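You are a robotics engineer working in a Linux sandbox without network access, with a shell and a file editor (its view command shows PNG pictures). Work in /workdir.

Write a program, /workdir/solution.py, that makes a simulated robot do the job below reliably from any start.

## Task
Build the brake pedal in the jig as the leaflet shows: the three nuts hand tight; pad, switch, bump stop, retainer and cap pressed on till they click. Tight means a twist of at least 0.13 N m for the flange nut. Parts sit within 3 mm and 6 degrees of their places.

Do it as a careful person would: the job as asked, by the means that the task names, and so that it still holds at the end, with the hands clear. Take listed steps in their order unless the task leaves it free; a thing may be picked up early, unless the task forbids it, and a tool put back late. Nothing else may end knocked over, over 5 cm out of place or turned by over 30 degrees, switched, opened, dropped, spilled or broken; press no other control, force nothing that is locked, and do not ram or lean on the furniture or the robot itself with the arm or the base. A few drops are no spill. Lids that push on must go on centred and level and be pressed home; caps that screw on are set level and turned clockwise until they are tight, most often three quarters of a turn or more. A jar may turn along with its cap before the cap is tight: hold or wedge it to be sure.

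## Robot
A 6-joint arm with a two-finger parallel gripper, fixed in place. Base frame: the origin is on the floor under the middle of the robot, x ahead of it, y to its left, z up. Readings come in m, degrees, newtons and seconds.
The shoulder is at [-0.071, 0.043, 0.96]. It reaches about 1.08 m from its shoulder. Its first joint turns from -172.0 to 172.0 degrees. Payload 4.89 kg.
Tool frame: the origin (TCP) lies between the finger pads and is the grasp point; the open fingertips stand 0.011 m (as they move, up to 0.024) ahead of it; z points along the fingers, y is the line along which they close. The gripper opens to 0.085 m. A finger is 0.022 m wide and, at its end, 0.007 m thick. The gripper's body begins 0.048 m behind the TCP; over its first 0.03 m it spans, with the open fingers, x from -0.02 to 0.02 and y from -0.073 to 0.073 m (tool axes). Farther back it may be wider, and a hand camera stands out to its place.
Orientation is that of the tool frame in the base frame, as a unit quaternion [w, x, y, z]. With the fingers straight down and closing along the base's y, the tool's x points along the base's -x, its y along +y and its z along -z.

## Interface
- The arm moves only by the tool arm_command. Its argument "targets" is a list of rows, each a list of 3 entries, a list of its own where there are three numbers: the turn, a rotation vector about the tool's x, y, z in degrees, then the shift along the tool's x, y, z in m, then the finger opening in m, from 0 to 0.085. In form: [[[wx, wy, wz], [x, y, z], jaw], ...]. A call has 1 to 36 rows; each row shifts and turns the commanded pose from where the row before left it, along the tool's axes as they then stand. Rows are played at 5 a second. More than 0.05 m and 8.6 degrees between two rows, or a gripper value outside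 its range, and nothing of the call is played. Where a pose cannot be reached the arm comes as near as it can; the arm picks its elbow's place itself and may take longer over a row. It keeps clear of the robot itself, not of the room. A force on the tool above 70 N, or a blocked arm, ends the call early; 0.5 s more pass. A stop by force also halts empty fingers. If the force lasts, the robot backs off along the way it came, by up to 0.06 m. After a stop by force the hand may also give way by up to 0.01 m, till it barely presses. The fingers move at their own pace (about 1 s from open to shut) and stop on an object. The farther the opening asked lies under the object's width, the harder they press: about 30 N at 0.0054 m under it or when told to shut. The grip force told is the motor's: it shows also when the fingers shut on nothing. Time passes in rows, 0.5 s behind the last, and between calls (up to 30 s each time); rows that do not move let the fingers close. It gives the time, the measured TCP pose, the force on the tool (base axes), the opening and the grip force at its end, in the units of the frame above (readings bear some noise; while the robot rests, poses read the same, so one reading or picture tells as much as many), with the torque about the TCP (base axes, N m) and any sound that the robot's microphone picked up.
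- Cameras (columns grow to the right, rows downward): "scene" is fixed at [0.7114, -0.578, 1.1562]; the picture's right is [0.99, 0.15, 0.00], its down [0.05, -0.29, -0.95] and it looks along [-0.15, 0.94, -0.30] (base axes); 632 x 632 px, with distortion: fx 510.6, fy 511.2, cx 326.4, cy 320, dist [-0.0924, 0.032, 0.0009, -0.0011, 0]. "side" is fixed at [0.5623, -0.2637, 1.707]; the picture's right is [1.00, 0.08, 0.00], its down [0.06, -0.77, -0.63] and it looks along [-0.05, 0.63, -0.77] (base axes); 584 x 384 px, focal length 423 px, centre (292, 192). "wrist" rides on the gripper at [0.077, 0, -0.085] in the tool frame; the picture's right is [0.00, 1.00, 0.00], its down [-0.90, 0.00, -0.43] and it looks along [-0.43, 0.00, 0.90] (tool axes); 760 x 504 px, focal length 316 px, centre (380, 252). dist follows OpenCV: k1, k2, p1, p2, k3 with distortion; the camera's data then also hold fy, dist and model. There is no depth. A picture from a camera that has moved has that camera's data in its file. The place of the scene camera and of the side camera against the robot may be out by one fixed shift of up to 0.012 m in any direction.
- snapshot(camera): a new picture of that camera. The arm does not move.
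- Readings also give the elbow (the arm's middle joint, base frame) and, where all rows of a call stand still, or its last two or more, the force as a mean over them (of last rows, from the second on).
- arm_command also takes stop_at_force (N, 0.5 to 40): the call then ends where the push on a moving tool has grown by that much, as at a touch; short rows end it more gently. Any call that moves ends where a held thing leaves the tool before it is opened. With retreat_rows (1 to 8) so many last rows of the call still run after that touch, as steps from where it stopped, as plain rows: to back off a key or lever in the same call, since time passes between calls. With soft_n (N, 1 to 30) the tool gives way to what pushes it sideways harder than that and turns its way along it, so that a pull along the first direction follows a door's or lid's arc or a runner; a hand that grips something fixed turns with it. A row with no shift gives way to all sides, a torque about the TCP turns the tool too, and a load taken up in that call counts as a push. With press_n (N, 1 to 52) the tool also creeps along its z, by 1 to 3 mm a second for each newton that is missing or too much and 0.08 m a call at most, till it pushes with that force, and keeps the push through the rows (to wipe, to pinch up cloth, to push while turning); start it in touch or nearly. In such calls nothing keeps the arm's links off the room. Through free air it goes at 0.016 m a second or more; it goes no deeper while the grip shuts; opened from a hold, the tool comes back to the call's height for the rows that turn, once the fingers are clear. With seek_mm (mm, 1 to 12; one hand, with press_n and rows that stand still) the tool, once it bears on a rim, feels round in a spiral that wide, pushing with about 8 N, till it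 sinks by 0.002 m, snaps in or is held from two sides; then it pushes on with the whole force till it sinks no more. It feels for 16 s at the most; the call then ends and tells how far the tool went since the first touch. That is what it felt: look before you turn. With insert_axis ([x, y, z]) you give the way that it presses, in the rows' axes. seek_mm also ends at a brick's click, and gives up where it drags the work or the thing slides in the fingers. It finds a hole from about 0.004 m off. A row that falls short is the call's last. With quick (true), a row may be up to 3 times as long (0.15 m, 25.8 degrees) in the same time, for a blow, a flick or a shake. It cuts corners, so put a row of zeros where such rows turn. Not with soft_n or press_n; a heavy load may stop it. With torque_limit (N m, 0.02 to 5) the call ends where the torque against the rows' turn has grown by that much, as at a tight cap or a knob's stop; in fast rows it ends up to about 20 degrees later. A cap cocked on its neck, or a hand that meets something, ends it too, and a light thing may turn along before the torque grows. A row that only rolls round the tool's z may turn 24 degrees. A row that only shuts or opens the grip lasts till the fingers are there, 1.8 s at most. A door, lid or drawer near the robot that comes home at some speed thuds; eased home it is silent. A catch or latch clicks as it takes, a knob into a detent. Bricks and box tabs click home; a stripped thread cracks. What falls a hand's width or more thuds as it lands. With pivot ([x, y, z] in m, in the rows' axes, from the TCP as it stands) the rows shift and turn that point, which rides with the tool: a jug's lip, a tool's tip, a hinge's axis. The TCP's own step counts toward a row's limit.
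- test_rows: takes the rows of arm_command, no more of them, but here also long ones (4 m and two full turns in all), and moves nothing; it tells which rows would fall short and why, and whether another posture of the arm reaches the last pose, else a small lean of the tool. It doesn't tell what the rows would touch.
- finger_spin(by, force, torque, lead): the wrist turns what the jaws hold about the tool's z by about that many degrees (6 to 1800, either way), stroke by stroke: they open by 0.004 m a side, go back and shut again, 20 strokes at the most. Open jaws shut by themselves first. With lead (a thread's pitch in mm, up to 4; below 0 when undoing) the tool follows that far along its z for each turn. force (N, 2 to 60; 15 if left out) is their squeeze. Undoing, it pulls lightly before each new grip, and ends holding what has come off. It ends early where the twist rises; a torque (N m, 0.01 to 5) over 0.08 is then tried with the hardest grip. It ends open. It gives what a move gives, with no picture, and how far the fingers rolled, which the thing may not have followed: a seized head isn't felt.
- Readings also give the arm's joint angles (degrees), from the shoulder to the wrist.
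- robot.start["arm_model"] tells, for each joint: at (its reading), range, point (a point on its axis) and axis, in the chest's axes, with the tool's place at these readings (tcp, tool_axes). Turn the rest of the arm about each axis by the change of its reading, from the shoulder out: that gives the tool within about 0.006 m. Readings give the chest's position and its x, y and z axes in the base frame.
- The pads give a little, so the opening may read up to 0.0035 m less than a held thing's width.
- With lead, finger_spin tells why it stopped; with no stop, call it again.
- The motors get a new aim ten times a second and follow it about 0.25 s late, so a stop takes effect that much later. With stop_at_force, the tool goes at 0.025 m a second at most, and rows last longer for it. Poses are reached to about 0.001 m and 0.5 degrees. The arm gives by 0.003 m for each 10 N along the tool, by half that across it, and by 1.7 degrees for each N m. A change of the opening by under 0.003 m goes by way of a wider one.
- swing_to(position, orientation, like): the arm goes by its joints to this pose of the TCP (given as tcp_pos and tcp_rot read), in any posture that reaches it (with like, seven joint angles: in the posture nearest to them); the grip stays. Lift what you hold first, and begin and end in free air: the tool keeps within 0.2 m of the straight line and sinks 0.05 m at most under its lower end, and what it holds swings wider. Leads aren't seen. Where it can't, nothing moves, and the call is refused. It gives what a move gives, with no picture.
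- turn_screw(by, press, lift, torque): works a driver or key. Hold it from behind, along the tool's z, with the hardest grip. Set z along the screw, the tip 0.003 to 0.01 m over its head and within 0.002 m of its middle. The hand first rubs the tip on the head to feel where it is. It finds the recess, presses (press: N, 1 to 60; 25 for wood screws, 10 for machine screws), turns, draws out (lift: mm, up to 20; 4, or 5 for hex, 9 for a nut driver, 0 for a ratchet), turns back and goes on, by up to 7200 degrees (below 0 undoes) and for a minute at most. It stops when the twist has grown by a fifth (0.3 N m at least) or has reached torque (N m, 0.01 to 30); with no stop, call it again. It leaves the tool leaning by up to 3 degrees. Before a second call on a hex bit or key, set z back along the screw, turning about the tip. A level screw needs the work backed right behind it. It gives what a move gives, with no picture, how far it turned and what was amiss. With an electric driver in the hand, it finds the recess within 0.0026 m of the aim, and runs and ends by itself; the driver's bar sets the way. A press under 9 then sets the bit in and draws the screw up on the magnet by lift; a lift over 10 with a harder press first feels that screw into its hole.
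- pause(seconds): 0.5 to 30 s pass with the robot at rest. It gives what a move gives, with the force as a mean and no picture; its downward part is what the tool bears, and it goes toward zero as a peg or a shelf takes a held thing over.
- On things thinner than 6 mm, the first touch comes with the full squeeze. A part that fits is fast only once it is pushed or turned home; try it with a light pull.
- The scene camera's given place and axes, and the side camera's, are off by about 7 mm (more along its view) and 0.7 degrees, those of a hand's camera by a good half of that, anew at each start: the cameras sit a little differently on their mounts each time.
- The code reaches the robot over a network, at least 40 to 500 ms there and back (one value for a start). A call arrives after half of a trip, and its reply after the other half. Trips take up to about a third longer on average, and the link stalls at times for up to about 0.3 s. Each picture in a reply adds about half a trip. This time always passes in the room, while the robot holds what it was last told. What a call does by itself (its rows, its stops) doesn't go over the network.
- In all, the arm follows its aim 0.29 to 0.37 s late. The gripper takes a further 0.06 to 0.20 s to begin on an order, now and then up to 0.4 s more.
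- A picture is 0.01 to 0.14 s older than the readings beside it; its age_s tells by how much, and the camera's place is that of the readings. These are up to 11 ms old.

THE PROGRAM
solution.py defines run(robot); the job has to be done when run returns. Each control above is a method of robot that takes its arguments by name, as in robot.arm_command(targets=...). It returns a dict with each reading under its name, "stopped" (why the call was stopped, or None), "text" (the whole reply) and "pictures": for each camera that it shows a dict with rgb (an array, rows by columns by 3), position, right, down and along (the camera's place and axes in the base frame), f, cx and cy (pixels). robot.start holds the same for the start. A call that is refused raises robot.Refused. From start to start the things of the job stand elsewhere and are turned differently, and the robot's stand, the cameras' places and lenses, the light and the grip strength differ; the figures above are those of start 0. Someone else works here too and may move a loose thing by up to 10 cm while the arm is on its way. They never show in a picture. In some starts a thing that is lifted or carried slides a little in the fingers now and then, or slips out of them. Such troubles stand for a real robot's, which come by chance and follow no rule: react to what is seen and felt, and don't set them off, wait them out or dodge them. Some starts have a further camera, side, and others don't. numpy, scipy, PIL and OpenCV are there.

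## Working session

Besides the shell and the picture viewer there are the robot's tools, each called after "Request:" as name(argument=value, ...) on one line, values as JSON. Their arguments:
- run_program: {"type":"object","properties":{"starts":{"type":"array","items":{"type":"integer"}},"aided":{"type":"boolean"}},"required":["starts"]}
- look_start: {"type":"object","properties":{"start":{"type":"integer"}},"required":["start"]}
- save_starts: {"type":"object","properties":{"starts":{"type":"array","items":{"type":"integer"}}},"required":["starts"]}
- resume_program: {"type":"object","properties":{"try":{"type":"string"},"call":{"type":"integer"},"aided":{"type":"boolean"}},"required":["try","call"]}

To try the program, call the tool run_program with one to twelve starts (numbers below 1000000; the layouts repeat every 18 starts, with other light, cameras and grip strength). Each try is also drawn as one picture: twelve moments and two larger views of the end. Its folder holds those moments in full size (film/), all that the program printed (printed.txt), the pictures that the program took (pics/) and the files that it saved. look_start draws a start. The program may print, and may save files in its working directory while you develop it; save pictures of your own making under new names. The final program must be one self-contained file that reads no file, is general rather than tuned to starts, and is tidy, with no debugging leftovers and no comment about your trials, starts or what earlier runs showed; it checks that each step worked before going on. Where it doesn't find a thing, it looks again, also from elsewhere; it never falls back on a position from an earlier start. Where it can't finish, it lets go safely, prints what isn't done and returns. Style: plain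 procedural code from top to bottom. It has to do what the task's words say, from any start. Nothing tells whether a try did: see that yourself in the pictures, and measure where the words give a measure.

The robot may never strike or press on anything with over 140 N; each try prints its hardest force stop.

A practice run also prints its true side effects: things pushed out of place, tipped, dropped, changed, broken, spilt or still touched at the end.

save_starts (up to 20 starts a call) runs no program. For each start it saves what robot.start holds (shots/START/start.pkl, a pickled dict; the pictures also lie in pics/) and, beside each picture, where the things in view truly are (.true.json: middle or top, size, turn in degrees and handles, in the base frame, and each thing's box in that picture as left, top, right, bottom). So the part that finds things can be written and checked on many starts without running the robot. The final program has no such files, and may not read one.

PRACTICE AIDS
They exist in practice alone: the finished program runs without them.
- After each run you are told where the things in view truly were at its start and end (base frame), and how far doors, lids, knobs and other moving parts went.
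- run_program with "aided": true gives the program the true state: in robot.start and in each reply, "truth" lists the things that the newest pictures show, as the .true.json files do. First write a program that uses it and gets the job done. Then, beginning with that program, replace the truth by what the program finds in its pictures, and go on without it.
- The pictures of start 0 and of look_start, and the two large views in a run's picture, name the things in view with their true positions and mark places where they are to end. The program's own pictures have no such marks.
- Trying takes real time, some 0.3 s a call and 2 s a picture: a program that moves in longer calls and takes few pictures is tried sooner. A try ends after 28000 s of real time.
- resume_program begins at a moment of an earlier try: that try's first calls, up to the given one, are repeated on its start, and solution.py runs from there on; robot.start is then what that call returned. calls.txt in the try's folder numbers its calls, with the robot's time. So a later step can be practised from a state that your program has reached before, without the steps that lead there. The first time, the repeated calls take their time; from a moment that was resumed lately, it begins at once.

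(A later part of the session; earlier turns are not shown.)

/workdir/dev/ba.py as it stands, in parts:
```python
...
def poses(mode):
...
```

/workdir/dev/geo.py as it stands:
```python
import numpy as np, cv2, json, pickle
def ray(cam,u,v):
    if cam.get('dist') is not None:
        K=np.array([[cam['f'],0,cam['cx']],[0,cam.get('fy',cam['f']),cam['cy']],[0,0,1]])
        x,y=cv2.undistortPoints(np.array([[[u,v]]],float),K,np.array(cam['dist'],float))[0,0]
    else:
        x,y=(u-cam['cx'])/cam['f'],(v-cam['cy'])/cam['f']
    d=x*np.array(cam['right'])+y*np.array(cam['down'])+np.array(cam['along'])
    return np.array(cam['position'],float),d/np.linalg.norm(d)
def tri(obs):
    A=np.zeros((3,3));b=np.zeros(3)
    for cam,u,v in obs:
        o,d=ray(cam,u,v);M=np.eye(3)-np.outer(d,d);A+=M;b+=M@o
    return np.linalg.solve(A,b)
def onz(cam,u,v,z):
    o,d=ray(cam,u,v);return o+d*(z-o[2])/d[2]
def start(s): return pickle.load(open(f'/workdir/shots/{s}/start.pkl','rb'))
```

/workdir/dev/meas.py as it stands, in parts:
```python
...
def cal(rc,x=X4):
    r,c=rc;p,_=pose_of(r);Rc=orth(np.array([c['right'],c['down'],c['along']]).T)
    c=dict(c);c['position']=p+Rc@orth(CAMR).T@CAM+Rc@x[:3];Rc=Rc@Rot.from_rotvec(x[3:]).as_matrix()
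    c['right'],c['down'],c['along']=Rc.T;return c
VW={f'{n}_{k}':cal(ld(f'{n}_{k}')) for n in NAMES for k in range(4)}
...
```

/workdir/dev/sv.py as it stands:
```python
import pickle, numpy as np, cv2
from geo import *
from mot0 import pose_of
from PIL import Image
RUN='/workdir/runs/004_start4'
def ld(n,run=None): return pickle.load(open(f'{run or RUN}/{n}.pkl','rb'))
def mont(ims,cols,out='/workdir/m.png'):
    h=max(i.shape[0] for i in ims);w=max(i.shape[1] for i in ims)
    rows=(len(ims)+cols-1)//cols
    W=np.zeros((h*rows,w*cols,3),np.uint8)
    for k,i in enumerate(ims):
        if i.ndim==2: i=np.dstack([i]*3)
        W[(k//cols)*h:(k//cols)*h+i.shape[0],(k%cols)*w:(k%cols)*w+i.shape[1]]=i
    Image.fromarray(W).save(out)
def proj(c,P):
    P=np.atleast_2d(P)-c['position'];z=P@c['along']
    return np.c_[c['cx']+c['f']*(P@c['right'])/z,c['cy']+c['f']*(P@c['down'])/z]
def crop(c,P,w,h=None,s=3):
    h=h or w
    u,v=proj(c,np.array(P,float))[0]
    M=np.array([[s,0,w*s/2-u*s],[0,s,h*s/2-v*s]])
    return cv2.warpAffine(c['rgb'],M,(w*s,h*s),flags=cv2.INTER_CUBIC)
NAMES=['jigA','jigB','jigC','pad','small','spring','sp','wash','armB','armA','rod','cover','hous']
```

View /workdir/m.png

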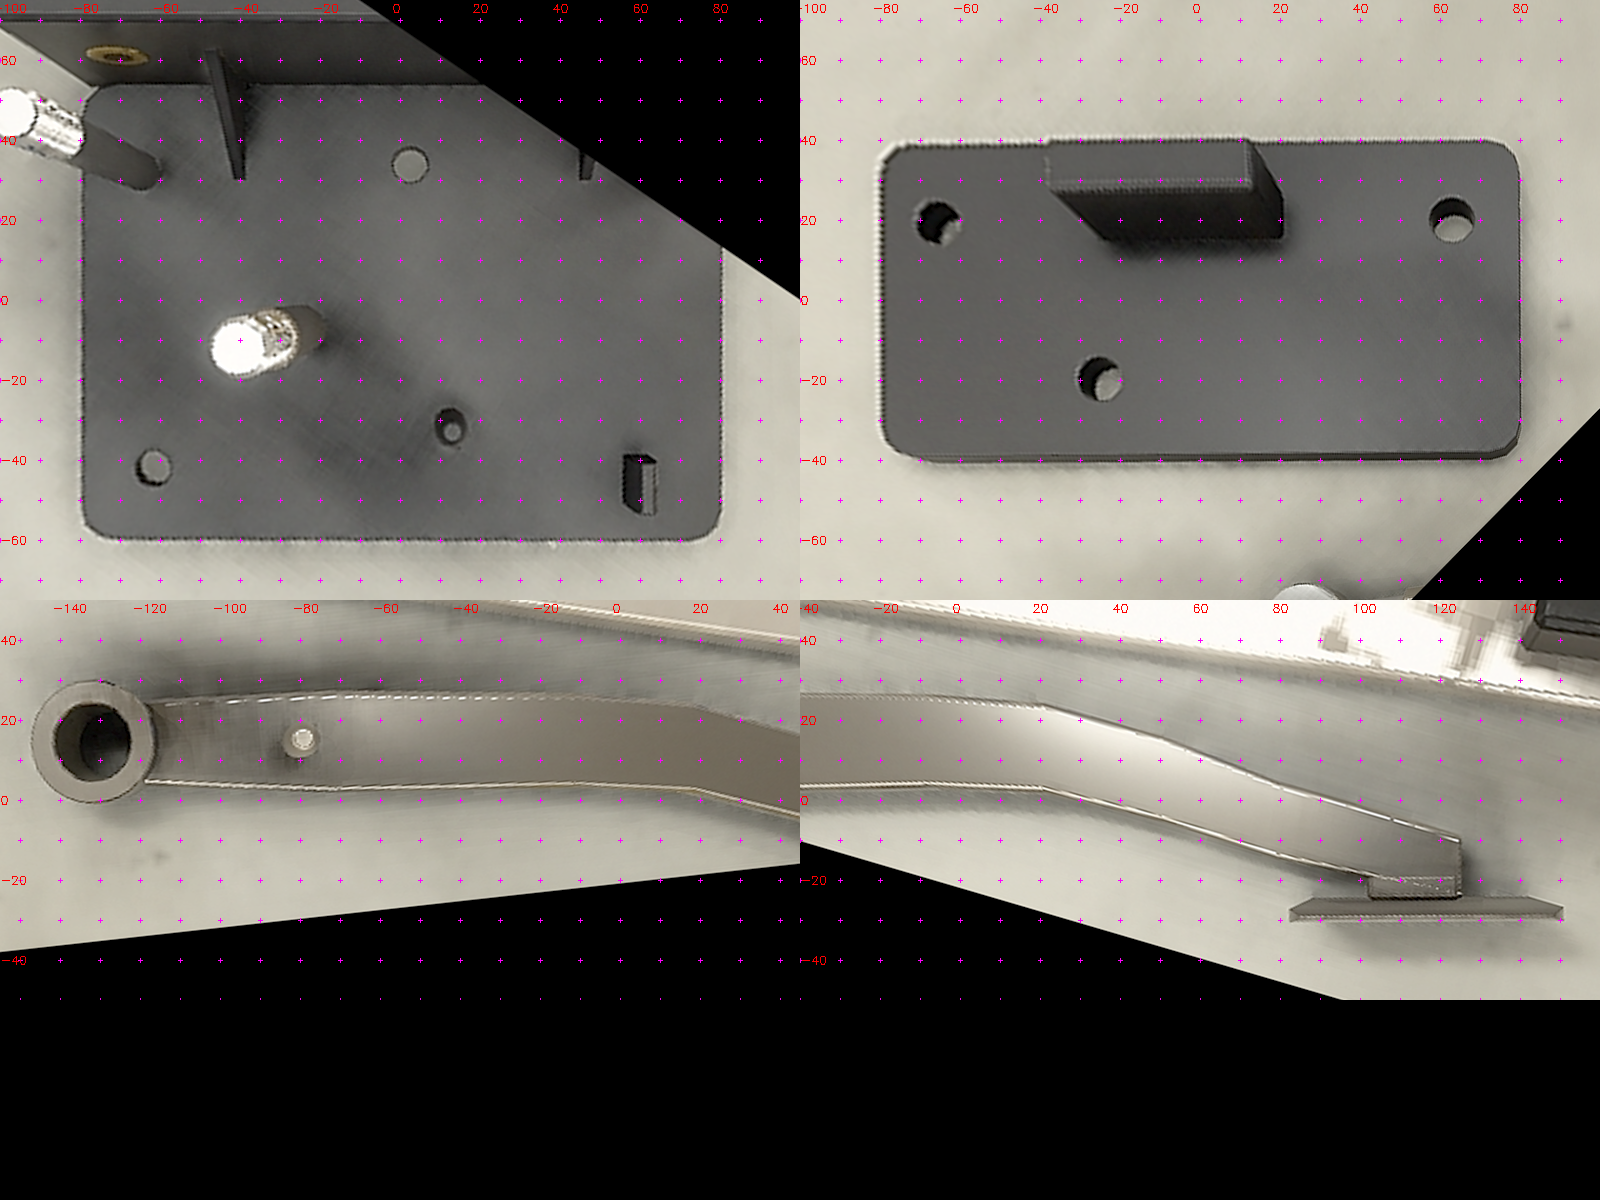

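```bash
cd /workdir/dev; cat > p0_head.py <<'EOF'
"""Builds the brake pedal in its jig, step by step as the leaflet shows.

Everything is found with the hand camera, by fitting the edges of solid models to its pictures.
Lengths are in mm and angles in degrees; a pose is a 4 x 4 matrix in the robot's base frame.
"""
from types import SimpleNamespace

import cv2
import numpy as np
from scipy import ndimage
from scipy.spatial.transform import Rotation

EOF
cat > p1_geom.py <<'EOF'

# ---------------------------------------------------------------- poses

def pose(x=0.0, y=0.0, z=0.0, yaw=0.0):
    c, s = np.cos(np.radians(yaw)), np.sin(np.radians(yaw))
    return np.array([[c, -s, 0, x], [s, c, 0, y], [0, 0, 1, z], [0, 0, 0, 1.0]])


def twist(six):
    """The pose made of a shift (first three numbers) and a rotation vector (last three)."""
    result = np.eye(4)
    result[:3, :3] = cv2.Rodrigues(np.radians(np.array(six[3:], float)))[0]
    result[:3, 3] = six[:3]
    return result


def untwist(frame):
    return np.r_[frame[:3, 3], Rotation.from_matrix(frame[:3, :3]).as_rotvec(degrees=True)]


def inv(frame):
    return np.linalg.inv(frame)


def apply(frame, points):
    return np.asarray(points, float) @ frame[:3, :3].T + frame[:3, 3]


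def yaw_of(frame):
    return np.degrees(np.arctan2(frame[1, 0], frame[0, 0]))


def tilt_of(frame):
    return np.degrees(np.arccos(np.clip(frame[2, 2], -1, 1)))


def wrap(angle, period=360.0):
    return (angle + period / 2) % period - period / 2


def gap(a, b):
    """The level distance between two poses."""
    return np.hypot(*(a[:2, 3] - b[:2, 3]))


ALONG_X = twist([0, 0, 0, 0, 90, 0])      # lays a solid's axis along x
ALONG_Y = twist([0, 0, 0, -90, 0, 0])     # lays a solid's axis along y
UPRIGHT = twist([0, 0, 0, 90, 0, 0])      # stands an outline up in the x-z plane


# ---------------------------------------------------------------- solids and their edges

GRAIN = 0.2      # cell size of the rasters that tell a solid's inside
SPACING = 1.5    # distance between the points that stand for an edge


def circle(x, y, radius, count=None):
    count = count or int(np.clip(4 * radius, 16, 56))
    angles = (np.arange(count) + 0.5) * 2 * np.pi / count
    return np.c_[x + radius * np.cos(angles), y + radius * np.sin(angles)]


def rectangle(x0, x1, y0, y1, rounding=0.0):
    if not rounding:
        return np.array([(x0, y0), (x1, y0), (x1, y1), (x0, y1)], float)
    centres = [(x1 - rounding, y1 - rounding), (x0 + rounding, y1 - rounding),
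               (x0 + rounding, y0 + rounding), (x1 - rounding, y0 + rounding)]
    angles = np.radians(np.arange(0, 91, 22.5))
    return np.vstack([np.c_[np.cos(angles + k * np.pi / 2), np.sin(angles + k * np.pi / 2)] * rounding + centre
                      for k, centre in enumerate(centres)])


def line_points(a, b, spacing=SPACING):
    """Rows of (point, direction) along a straight edge."""
    a, b = np.asarray(a, float), np.asarray(b, float)
    length = np.linalg.norm(b - a)
    count = max(1, int(length / spacing + 0.37))
    shares = (np.arange(count)[:, None] + 0.5) / count
    return np.hstack([a + shares * (b - a), np.tile((b - a) / length, (count, 1))])


def loop_points(loop, z, spacing=SPACING):
    return np.vstack([line_points([*a, z], [*b, z], spacing) for a, b in zip(loop, np.roll(loop, -1, 0))])


def raster(loops):
    """The inside of an outline with holes, a little shrunk so that no edge hides itself."""
    corner = loops[0].min(0) - 1
    width, height = ((loops[0].max(0) + 1 - corner) / GRAIN).astype(int) + 1
    cells = np.zeros((height, width), np.uint8)
    cv2.fillPoly(cells, [np.round((loop - corner) / GRAIN * 16).astype(np.int32) for loop in loops], 1, shift=4)
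    return corner, cv2.erode(cells, np.ones((3, 3), np.uint8)).astype(bool)


def slab(outline, z0, z1, holes=(), at=np.eye(4), shows=True, spacing=SPACING):
    """An outline with round holes (x, y, radius), drawn up from z0 to z1."""
    outline = np.asarray(outline, float)
    loops = [outline] + [circle(*hole) for hole in holes]
    edges = [loop_points(loop, z, spacing) for loop in loops for z in (z0, z1)]
    before, after = outline - np.roll(outline, 1, 0), np.roll(outline, -1, 0) - outline
    straight = (before * after).sum(1) / np.linalg.norm(before, axis=1) / np.linalg.norm(after, axis=1)
    edges += [line_points([*p, z0], [*p, z1], spacing) for p in outline[straight < 0.8]]
    return SimpleNamespace(at=at, profile=None, edges=np.vstack(edges)[:None if shows else 0], cells=raster(loops),
                           low=np.r_[outline.min(0), z0], high=np.r_[outline.max(0), z1])


def box(x0, x1, y0, y1, z0, z1, **options):
    return slab(rectangle(x0, x1, y0, y1), z0, z1, **options)


def turned(profile, at=np.eye(4)):
    """A solid of revolution about z, from its closed profile of (radius, z) corners."""
    profile = np.asarray(profile, float)
    edges = [loop_points(circle(0, 0, radius), z, 9) for radius, z in profile if radius > 0]
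    outer, (z0, z1) = profile[:, 0].max(), (profile[:, 1].min(), profile[:, 1].max())
    solid_axis = np.c_[np.where(profile[:, 0] > 0, profile[:, 0], -1), profile[:, 1]]
    return SimpleNamespace(at=at, profile=profile, edges=np.vstack(edges), cells=raster([solid_axis]),
                           low=np.array([-outer, -outer, z0]), high=np.array([outer, outer, z1]))


def tube(inner, outer, z0, z1, at=np.eye(4)):
    return turned([(inner, z0), (outer, z0), (outer, z1), (inner, z1)], at)


def pin(radius, z0, z1, tip_radius, tip_length, at=np.eye(4)):
    return turned([(0, z0), (radius, z0), (radius, z1 - tip_length), (tip_radius, z1), (0, z1)], at)


def outline_points(solid, eye):
    """The lines along which a solid of revolution turns away from the eye (in the solid's frame)."""
    lines = []
    distance, bearing = np.hypot(eye[0], eye[1]), np.arctan2(eye[1], eye[0])
    for (r0, z0), (r1, z1) in zip(solid.profile, np.roll(solid.profile, -1, 0)):
        if z1 - z0 < 1 or min(r0, r1) <= 0:
            continue
        cosine = (r0 + (r1 - r0) * (eye[2] - z0) / (z1 - z0)) / max(distance, 1e-6)
        if abs(cosine) < 0.95:
            for angle in (bearing + np.arccos(cosine), bearing - np.arccos(cosine)):
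                c, s = np.cos(angle), np.sin(angle)
                lines.append(line_points([r0 * c, r0 * s, z0], [r1 * c, r1 * s, z1]))
    return lines


def edge_points(solids, eye):
    """All edge points of a model and their directions, as seen from the eye (in the model's frame)."""
    points, directions = [], []
    for solid in solids:
        rows = [solid.edges]
        if solid.profile is not None:
            rows += outline_points(solid, apply(inv(solid.at), eye))
        rows = np.vstack(rows)
        points.append(apply(solid.at, rows[:, :3]))
        directions.append(rows[:, 3:] @ solid.at[:3, :3].T)
    return np.vstack(points), np.vstack(directions)


def hidden(points, eye, things):
    """Which points lie behind any of the things, each a pair of (solids, pose)."""
    result = np.zeros(len(points), bool)
    steps = (np.arange(20) + 0.5) / 20
    for solids, frame in things:
        for solid in solids:
            back = inv(frame @ solid.at)
            start = apply(back, points)
            ray = apply(back, eye) - start + 1e-9
            a, b = (solid.low + 0.15 - start) / ray, (solid.high - 0.15 - start) / ray
            enter, leave = np.maximum(np.minimum(a, b).max(1), 0), np.minimum(np.maximum(a, b).min(1), 1)
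            k = np.flatnonzero((enter < leave) & ~result)
            if not len(k):
                continue
            shares = enter[k, None] + (leave - enter)[k, None] * steps
            inner = start[k, None] + ray[k, None] * shares[..., None]
            if solid.profile is not None:
                inner = np.dstack([np.hypot(inner[..., 0], inner[..., 1]), inner[..., 2]])
            corner, cells = solid.cells
            index = np.clip(np.round((inner[..., :2] - corner) / GRAIN), 0, np.array(cells.shape[::-1]) - 1).astype(int)
            result[k] = cells[index[..., 1], index[..., 0]].any(1)
    return result

EOF
cat > dims.py <<'EOF'
"""offline fitting of dimensions"""
import pickle,numpy as np,cv2
exec(open('/workdir/dev/p0_head.py').read()+open('/workdir/dev/p1_geom.py').read())
from sv import mont
from meas import VW
def mkview(c):
    T=np.eye(4);T[:3,:3]=np.array([c['right'],c['down'],c['along']]).T;T[:3,3]=c['position']*1000
    return SimpleNamespace(T=T,rgb=c['rgb'],img=cv2.GaussianBlur(np.sqrt(c['rgb'].astype(np.float32)*255),(0,0),0.6))
VS={n:mkview(c) for n,c in VW.items()}
g=np.array([cv2.cvtColor(v.rgb,cv2.COLOR_RGB2GRAY) for v in VS.values()])
MASK=cv2.erode((np.percentile(g,80,axis=0)>110).astype(np.uint8),np.ones((9,9)))
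def pj(v,P):
    q=apply(inv(v.T),P);return q[:,:2]/q[:,2:]*315.8+[380,252]
def peaks(img,uv,nrm,W):
    s=np.arange(-W-1,W+1.01,0.5);tan=nrm[:,::-1]*[1,-1]
    pr=0
    for t in(-1,0,1):
        q=(uv[:,None]+nrm[:,None]*s[None,:,None]+t*tan[:,None]).astype(np.float32)
        pr=pr+cv2.remap(img,q[...,0],q[...,1],cv2.INTER_CUBIC)/3
    gr=np.sqrt(((pr[:,2:]-pr[:,:-2])**2).mean(2))
    a,b,c=gr[:,:-2],gr[:,1:-1],gr[:,2:]
    ok=(b>=a)&(b>c)
    off=s[2:-2]+0.25*(a-c)/np.minimum(a-2*b+c,-1e-6)
    return off,np.where(ok,b,0)
def visible(fn,x,v,others=()):
    solids,T=fn(x);eye=v.T[:3,3]
    P,D=edge_points(solids,apply(inv(T),eye));P=apply(T,P);D=D@T[:3,:3].T
    z=apply(inv(v.T),P)[:,2]
    uv=pj(v,P);t=pj(v,P+D*0.1)-uv;n=np.linalg.norm(t,axis=1)
    ok=(z>30)&(z<300)&(uv[:,0]>3)&(uv[:,0]<756)&(uv[:,1]>3)&(uv[:,1]<500)&(n>0.03)
    ok[ok]=MASK[uv[ok,1].astype(int),uv[ok,0].astype(int)]>0
    ok[ok]=~hidden(P[ok],eye,[(solids,T)]+list(others))
    return ok,uv,(t/n[:,None])[:,::-1]*[1,-1]
def fitdims(fn,p,names,fixed=(),sig=(3,2,1.2,0.8,0.6),others=(),prior=1.0):
    keys=[k for k in p if k not in fixed];p=dict(p);p0=dict(p)
    F=lambda q:fn(SimpleNamespace(**q))
    for sg in sig:
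        ms=[F(p)]+[F({**p,k:p[k]+0.003}) for k in keys]
        A=[];O=[];S=[]
        for n in names:
            v=VS[n];ok,uv,nr=visible(lambda m:m,ms[0],v,others)
            if ok.sum()<10: continue
            cols=[]
            for so,T in ms[1:]:
                P,_=edge_points(so,apply(inv(T),v.T[:3,3]))
                cols.append(((pj(v,apply(T,P))-uv)*nr).sum(1)[ok]/0.003 if len(P)==len(uv) else np.zeros(ok.sum()))
            o,s=peaks(v.img,uv[ok],nr[ok],8);A.append(np.array(cols).T);O.append(o);S.append(s)
        A,O,S=np.vstack(A),np.vstack(O),np.vstack(S);d=np.zeros(len(keys))
        S=np.clip((S-2.5)/12,0,1)*(1+S/60)
        for it in range(8):
            r=O-(A@d)[:,None];w=S*np.exp(-r*r/2/sg**2);w=w/(w.sum(1,keepdims=True)+0.3)
            Wt=w.sum(1);tg=(w*O).sum(1)
            H=A.T@(A*Wt[:,None])+np.eye(len(keys))*prior
            d=np.linalg.solve(H,A.T@tg+prior*np.array([p0[k]-p[k] for k in keys]))
        for k,e in zip(keys,d): p[k]+=e
    sd=np.sqrt(np.diag(np.linalg.inv(H)))
    print(' '.join(f'{k}={p[k]:.2f}'+('?' if s>0.2 else '') for k,s in zip(keys,sd)),'| support %.2f'%Wt.mean())
    return p
def show(fn,p,names,size=450,others=()):
    out=[];m=fn(SimpleNamespace(**p))
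    for n in names:
        v=VS[n];ok,uv,nr=visible(lambda m:m,m,v,others)
        if ok.sum()<3: continue
        u=uv[ok];c=(u.min(0)+u.max(0))/2;s=size/((u.max(0)-u.min(0)).max()+16)
        im=cv2.warpAffine(np.sqrt(v.rgb*255.).astype(np.uint8),np.array([[s,0,size/2-c[0]*s],[0,s,size/2-c[1]*s]]),(size,size),flags=cv2.INTER_CUBIC)
        for q in (u-c)*s+size/2: cv2.circle(im,tuple(np.round(q*8).astype(int)),6,(255,0,255),-1,cv2.LINE_AA,3)
        out.append(im)
    return out
def vs(*n): return [f'{a}_{k}' for a in n for k in range(4)]
EOF
cat > d1.py <<'EOF'
from dims import *
def jig(p):
    s=[box(p.x0,p.x1,p.y0,p.y1,0,p.t,spacing=3)]
    s+=[box(x-p.rw,x+p.rw,p.ry0,p.ry1,p.t,p.rt,spacing=3) for x in (p.r1,p.r2,p.r3)]
    s+=[pin(p.pr,p.rt,p.pt,p.ptr,p.ptl,pose(x,y)) for x,y in ((-37,-35),(p.p2x,41))]
    s+=[pin(p.br,p.t,p.bt,p.btr,p.btl,pose(p.bx,y)) for y in (p.by0,p.by1)]
    s+=[box(p.kx0,p.kx1,p.ky0,p.ky1,p.t,p.kt,spacing=3)]
    s+=[tube(p.si,p.so,p.t,p.st,pose(x,y)) for x in (p.sx0,p.sx1) for y in (p.sy0,p.sy1)]
    s+=[box(p.lx0,p.lx1,p.ly0,p.ly1,p.t,p.t+0.35,spacing=3)]
    return s,pose(p.X,p.Y,740,p.yaw)
T=pose(440.35,439.65,0,-45.13)@pose(-115,-7.5)
p=dict(X=T[0,3],Y=T[1,3],yaw=-45.13,x0=-70,x1=300,y0=-68.5,y1=83.5,t=12,rw=14,ry0=-46,ry1=61,rt=20,r1=-37,r2=27,r3=87,pr=3.8,pt=31,ptr=2.2,ptl=3,p2x=27,br=7,bt=61,btr=4,btl=5,bx=137,by0=-22,by1=20,kx0=212,kx1=278,ky0=-58,ky1=-31,kt=32,si=2.5,so=5,st=13.5,sx0=-61,sx1=291,sy0=-59.5,sy1=74.5,lx0=156,lx1=236,ly0=47,ly1=65)
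p=fitdims(jig,p,vs('jigA','jigB','jigC','armA','armB','pad','hous'))
mont(show(jig,p,['jigB_0','jigA_3','jigC_2','jigB_1'],760),2)
EOF
python3 d1.py
```

```text
X=353.67 Y=516.02 yaw=-45.02 x0=-68.39 x1=298.73 y0=-69.14 y1=83.47 t=11.91 rw=13.20 ry0=-46.54 ry1=60.41 rt=21.51 r1=-36.89 r2=27.30 r3=87.23 pr=4.06 pt=32.87 ptr=2.71 ptl=10.94 p2x=27.08 br=7.84 bt=61.68 btr=5.05 btl=6.83 bx=136.95 by0=-21.93 by1=20.22 kx0=213.89 kx1=278.82 ky0=-58.05 ky1=-31.28 kt=31.69 si=4.98 so=4.98 st=12.12 sx0=-59.97 sx1=291.06 sy0=-59.02 sy1=73.98 lx0=155.04 lx1=235.19 ly0=50.73 ly1=63.97 | support 0.65
```

View /workdir/m.png

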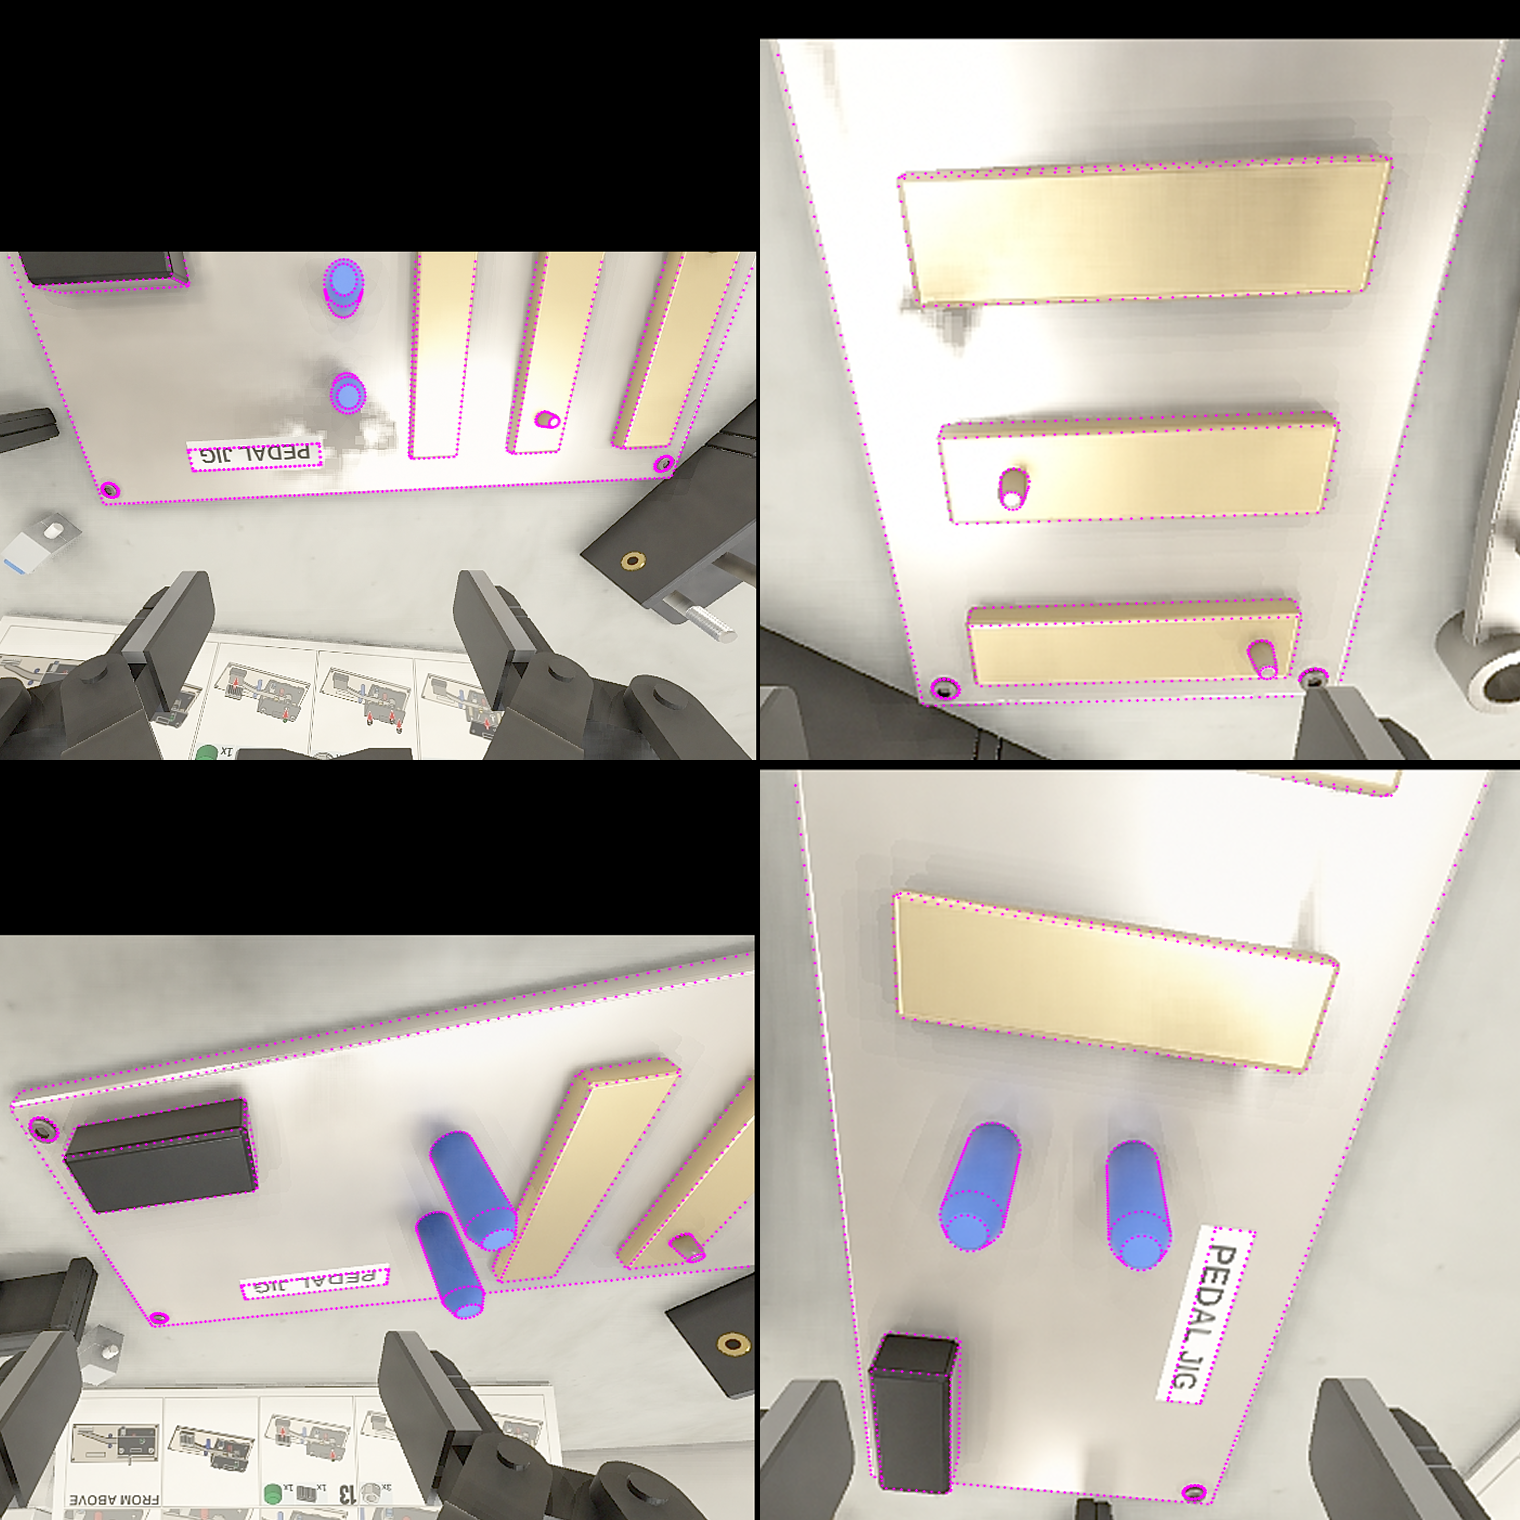

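```bash
cd /workdir/dev; cat > d2.py <<'EOF'
from dims import *
def hous(p):
    s=[slab(rectangle(p.x0,p.x1,p.y0,p.y1,p.rr),0,p.t,holes=[(-37,-35,p.hr),(p.h2x,p.h2y,p.hr)],spacing=2.5)]
    s+=[slab([(p.wx0,p.wz0),(p.wx1,p.wz0),(p.wx1,p.wz),(p.s1,p.wz),(p.s1,p.sz),(p.s0,p.sz),(p.s0,p.wz),(p.wx0,p.wz)],-p.wy1,-p.wy0,at=UPRIGHT,spacing=2.5)]
    s+=[turned([(0,p.t),(p.pr,p.t),(p.pr,p.pz),(p.tr,p.pz+p.pc),(p.tr,p.pt-p.ch),(p.tr-p.ch,p.pt),(0,p.pt)],pose(p.px,0))]
    for x,y in ((p.lx,p.ly),(p.rx,p.ry)): s+=[turned([(0,p.t),(p.sr,p.t),(p.sr,p.sz1),(p.tr,p.st-p.ch),(p.tr-p.ch,p.st),(0,p.st)],pose(x,y))]
    s+=[pin(p.gr,p.t,p.gt,p.gtr,p.gtl,pose(p.gx,p.gy))]
    s+=[slab([(p.bx-p.bw,p.t),(p.bx+p.bw,p.t),(p.bx+p.bw,p.bz1),(p.bx+p.bw2,p.bz),(p.bx-p.bw2,p.bz),(p.bx-p.bw,p.bz1)],-p.by1,-p.by0,at=UPRIGHT)]
    s+=[tube(p.ri,p.ro,p.wy0-0.3,p.wy1+0.3,pose(x,0,p.rz)@ALONG_Y) for x in (p.r0x,p.r1x)]
    s+=[slab([(p.uy,p.t),(p.wy0,p.t),(p.wy0,p.uz)],-p.uw,p.uw,at=pose(x,0,0,90)@UPRIGHT) for x in (p.u0,p.u1)]
    return s,pose(p.X,p.Y,740,p.yaw)
T=pose(347,691,0,-172)@pose(-24.4,-7.4)
p=dict(X=T[0,3],Y=T[1,3],yaw=-172,x0=-55,x1=105,y0=-52,y1=62,rr=8,t=4.5,hr=4.5,h2x=27,h2y=41,wx0=-55,wx1=105,wz0=0,wz=62,s0=44,s1=56,sz=30,wy0=62,wy1=68,pr=6,pz=56,pc=1,tr=5,pt=91,ch=1,px=0,lx=-40,ly=39,rx=88,ry=39,sr=5,sz1=58,st=81,gr=3.5,gt=20,gtr=2,gtl=3,gx=36.4,gy=-23.5,bx=82.5,bw=2.5,bw2=1.2,bz=15,bz1=12,by0=-44,by1=-31,ri=3.5,ro=6.5,rz=32.5,r0x=-37.5,r1x=87,uy=38,uz=39,uw=1.5,u0=-15.5,u1=70.5)
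N=vs('hous','jigA')
p=fitdims(hous,p,N,fixed=('wz0',))
ims=show(hous,p,['hous_1','hous_2','hous_3','jigA_0'],600)
def cover(p):
    return [slab(rectangle(p.x0,p.x1,p.y0,p.y1,p.rr),0,p.t,holes=[(0,0,p.hr),(p.lx,39,p.hr2),(p.rx,p.ry,p.hr2)],spacing=2.5),box(p.a0,p.a1,p.b0,p.b1,p.t,p.h)],pose(p.X,p.Y,740,p.yaw)
T=pose(90,663,0,-53)@pose(-24.7,-19.9)
p=dict(X=T[0,3],Y=T[1,3],yaw=-52.5,x0=-55,x1=105,y0=-19,y1=59,rr=8,t=5,hr=5.7,hr2=5.7,lx=-40,rx=88,ry=39,a0=2,a1=46,b0=35,b1=44,h=21)
p=fitdims(cover,p,vs('cover','rod'))
ims+=show(cover,p,['cover_1','cover_3'],600)
mont(ims,3)
EOF
python3 d2.py
```

```text
X=370.38 Y=701.80 yaw=-172.20 x0=-55.14 x1=105.14 y0=-52.75 y1=61.33 rr=8.11? t=4.96 hr=4.32 h2x=27.01 h2y=41.21 wx0=-54.18 wx1=104.84 wz=59.50 s0=44.04 s1=55.38 sz=29.10? wy0=61.43 wy1=67.94 pr=5.84 pz=59.73 pc=1.30? tr=4.78 pt=90.87 ch=0.74 px=-0.11 lx=-40.09 ly=39.07 rx=88.12 ry=39.08 sr=4.78 sz1=60.72 st=82.03 gr=3.79 gt=21.02 gtr=2.00 gtl=2.48? gx=37.02 gy=-23.22 bx=83.21 bw=2.97 bw2=1.30 bz=18.87? bz1=14.20? by0=-42.90 by1=-31.02 ri=3.22 ro=6.61 rz=33.28 r0x=-37.37 r1x=86.95 uy=37.52 uz=39.77? uw=1.42 u0=-15.62 u1=70.73 | support 0.77
X=58.93 Y=670.89 yaw=-52.63 x0=-54.78 x1=104.81 y0=-18.91 y1=58.95 rr=7.78 t=5.34 hr=5.47 hr2=5.49 lx=-40.02 rx=88.16 ry=39.07 a0=1.50 a1=46.46 b0=33.91 b1=44.78 h=20.47 | support 0.77
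```

View /workdir/m.png

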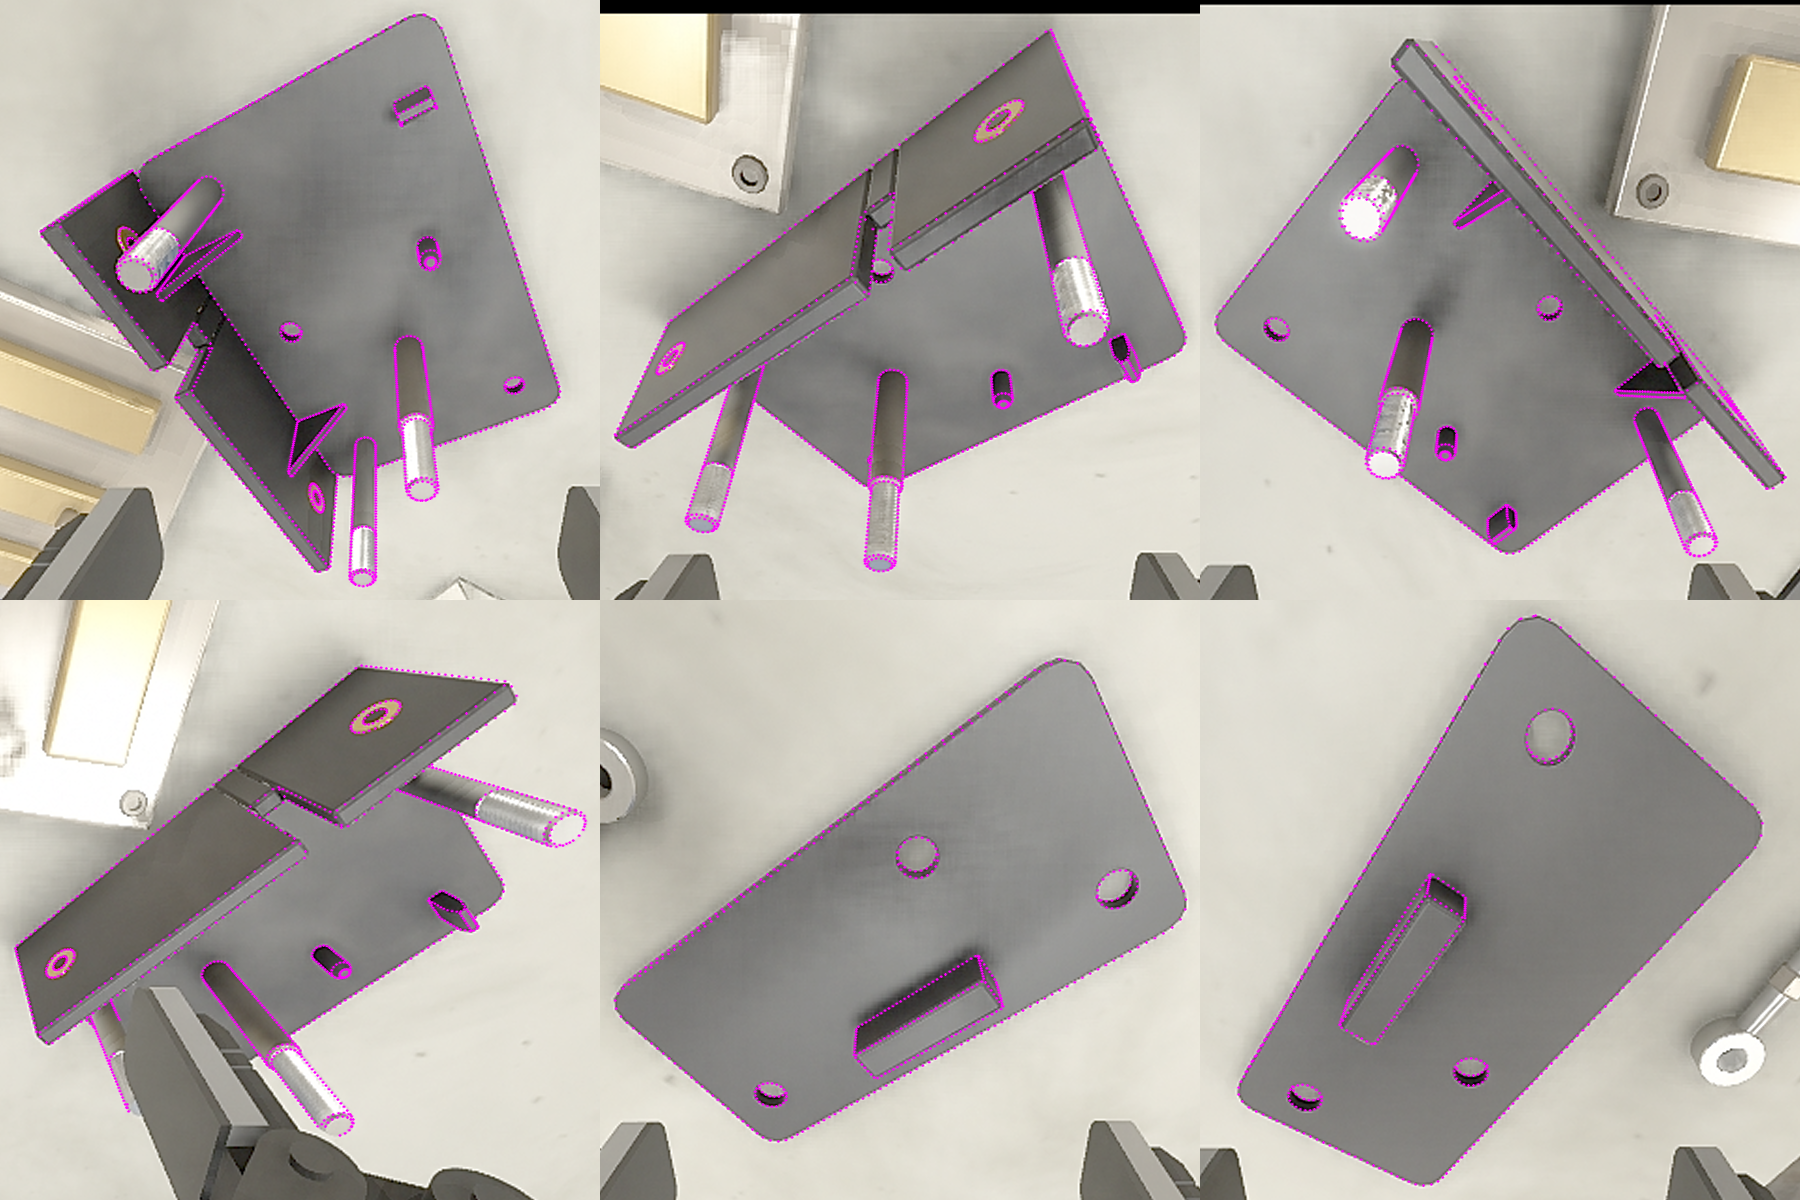

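```bash
cd /workdir/dev; cat > d3.py <<'EOF'
from dims import *
ims=[]
def arm(p):
    xs=[12,60,120,150,180,210,p.xe]
    lo=[p.l0,p.l1,p.l2,p.l3,p.l4,p.l5,p.l6];hi=[p.h0,p.h1,p.h2,p.h3,p.h4,p.h5,p.h6]
    s=[tube(p.ri,p.ro,0,p.hh),slab(list(zip(xs,lo))+list(zip(xs,hi))[::-1],p.z0,p.z1,spacing=2.5),pin(p.pr,p.z1,p.pt,p.ptr,p.ptl,pose(p.px,0))]
    s+=[box(p.a0,p.a1,p.b0,p.b1,0,p.ph),box(p.c0,p.xe,p.b1,p.c1,p.z0,p.cz)]
    return s,pose(p.X,p.Y,740,p.yaw)
T=pose(327,377,0,-37)@pose(-130.5,14.5)
p=dict(X=T[0,3],Y=T[1,3],yaw=-37,ri=9,ro=15,hh=26,z0=9,z1=17,xe=255,l0=-10,l1=-11.5,l2=-10.3,l3=-11.8,l4=-18.5,l5=-28,l6=-37,h0=10,h1=11.5,h2=10.5,h3=9,h4=1,h5=-10.5,h6=-24.5,pr=4,pt=35,ptr=2.3,ptl=3,px=50,a0=216,a1=276,b0=-44,b1=-40,ph=46,c0=233,c1=-34,cz=17)
p=fitdims(arm,p,vs('armA','armB','jigA','jigB','jigC'))
ims+=show(arm,p,['armA_1','armA_2','armB_2','armB_1'])
def rod(p):
    s=[tube(p.ri,p.ro,0,p.h),pin(p.r,p.ro-1,p.L,p.r-0.6,0.6,pose(0,0,p.zc)@ALONG_Y),slab(circle(0,0,p.nr,6),p.n0,p.n1,at=pose(0,0,p.zc)@ALONG_Y@pose(yaw=p.na))]
    return s,pose(p.X,p.Y,740,p.yaw)@twist([0,0,0,p.tilt,0,0])
T=pose(74,560,0,-134)@pose(0,-45)
p=dict(X=T[0,3],Y=T[1,3],yaw=-134,tilt=-0.5,ri=4.3,ro=10,h=10,r=4,L=100,zc=5,nr=5.8,n0=22,n1=28,na=0)
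p=fitdims(rod,p,vs('rod','cover'),sig=(4,3,2,1.2,0.8,0.6))
ims+=show(rod,p,['rod_1','rod_2'])
def sw(p):
    return [box(-p.w,p.w,-p.l,p.l,0,p.h),box(-p.cw,p.cw,-p.cl,-p.l,p.c0,p.c1),pin(p.r,p.l,p.pl,p.r-0.7,0.7,pose(0,0,p.pz)@ALONG_Y)],pose(p.X,p.Y,740,p.yaw)
p=dict(X=675,Y=347,yaw=80,w=10,l=14,h=30,cw=7,cl=23,c0=8,c1=22,r=3.5,pl=23,pz=22)
p=fitdims(sw,p,vs('pad','jigC','small'),sig=(4,3,2,1.2,0.8,0.6))
ims+=show(sw,p,['pad_2','pad_3'])
def pad(p):
    return [slab([(-p.w,p.y0),(p.w,p.y0),(p.w,p.y1),(p.wi,p.y1),(p.wi,p.ym),(-p.wi,p.ym),(-p.wi,p.y1),(-p.w,p.y1)],0,p.hi),box(-p.w,p.w,p.y0,p.y1,p.hi,p.h)]+[box(k*p.rp-p.rw,k*p.rp+p.rw,p.yr,p.y0,p.r0,p.r1) for k in range(-3,4)],pose(p.X,p.Y,740,p.yaw)
p=dict(X=625,Y=292,yaw=137,w=34,y0=-6.5,y1=8.5,wi=25,ym=0,hi=45,h=50,rp=9,rw=2,yr=-8.5,r0=4,r1=46)
p=fitdims(pad,p,vs('pad','jigC','small','spring'),sig=(4,3,2,1.2,0.8,0.6))
ims+=show(pad,p,['pad_1','pad_2','small_2','jigC_2'])
mont(ims,4)
EOF
python3 d3.py
```

```text
X=231.29 Y=467.39 yaw=-36.93 ri=9.35 ro=14.85 hh=25.05 z0=8.12 z1=16.65 xe=256.13 l0=-9.96 l1=-11.73 l2=-10.14 l3=-11.41 l4=-18.68 l5=-29.14 l6=-38.72 h0=10.46 h1=11.85 h2=11.79 h3=9.42 h4=0.98 h5=-10.74 h6=-24.36 pr=3.99 pt=36.20 ptr=2.43 ptl=2.61? px=50.07 a0=216.16 a1=277.40 b0=-41.82 b1=-40.77 ph=46.45 c0=233.08 c1=-33.85? cz=14.85 | support 0.69
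X=41.65 Y=591.95 yaw=-135.22 tilt=-1.79 ri=4.47 ro=9.78 h=9.35 r=0.37 L=99.99 zc=8.24 nr=2.94 n0=24.55 n1=30.39 na=0.13? | support 0.67
X=675.35 Y=347.01 yaw=80.51 w=9.92 l=13.03 h=29.51 cw=6.33 cl=22.93 c0=11.04? c1=24.31? r=3.40 pl=22.84 pz=18.80 | support 0.67
X=625.50? Y=291.76? yaw=137.19 w=33.66 y0=-7.70? y1=8.76? wi=24.52 ym=-0.27? hi=48.21 h=48.27 rp=9.38 rw=1.04 yr=-7.46? r0=3.12? r1=48.61 | support 0.63
```

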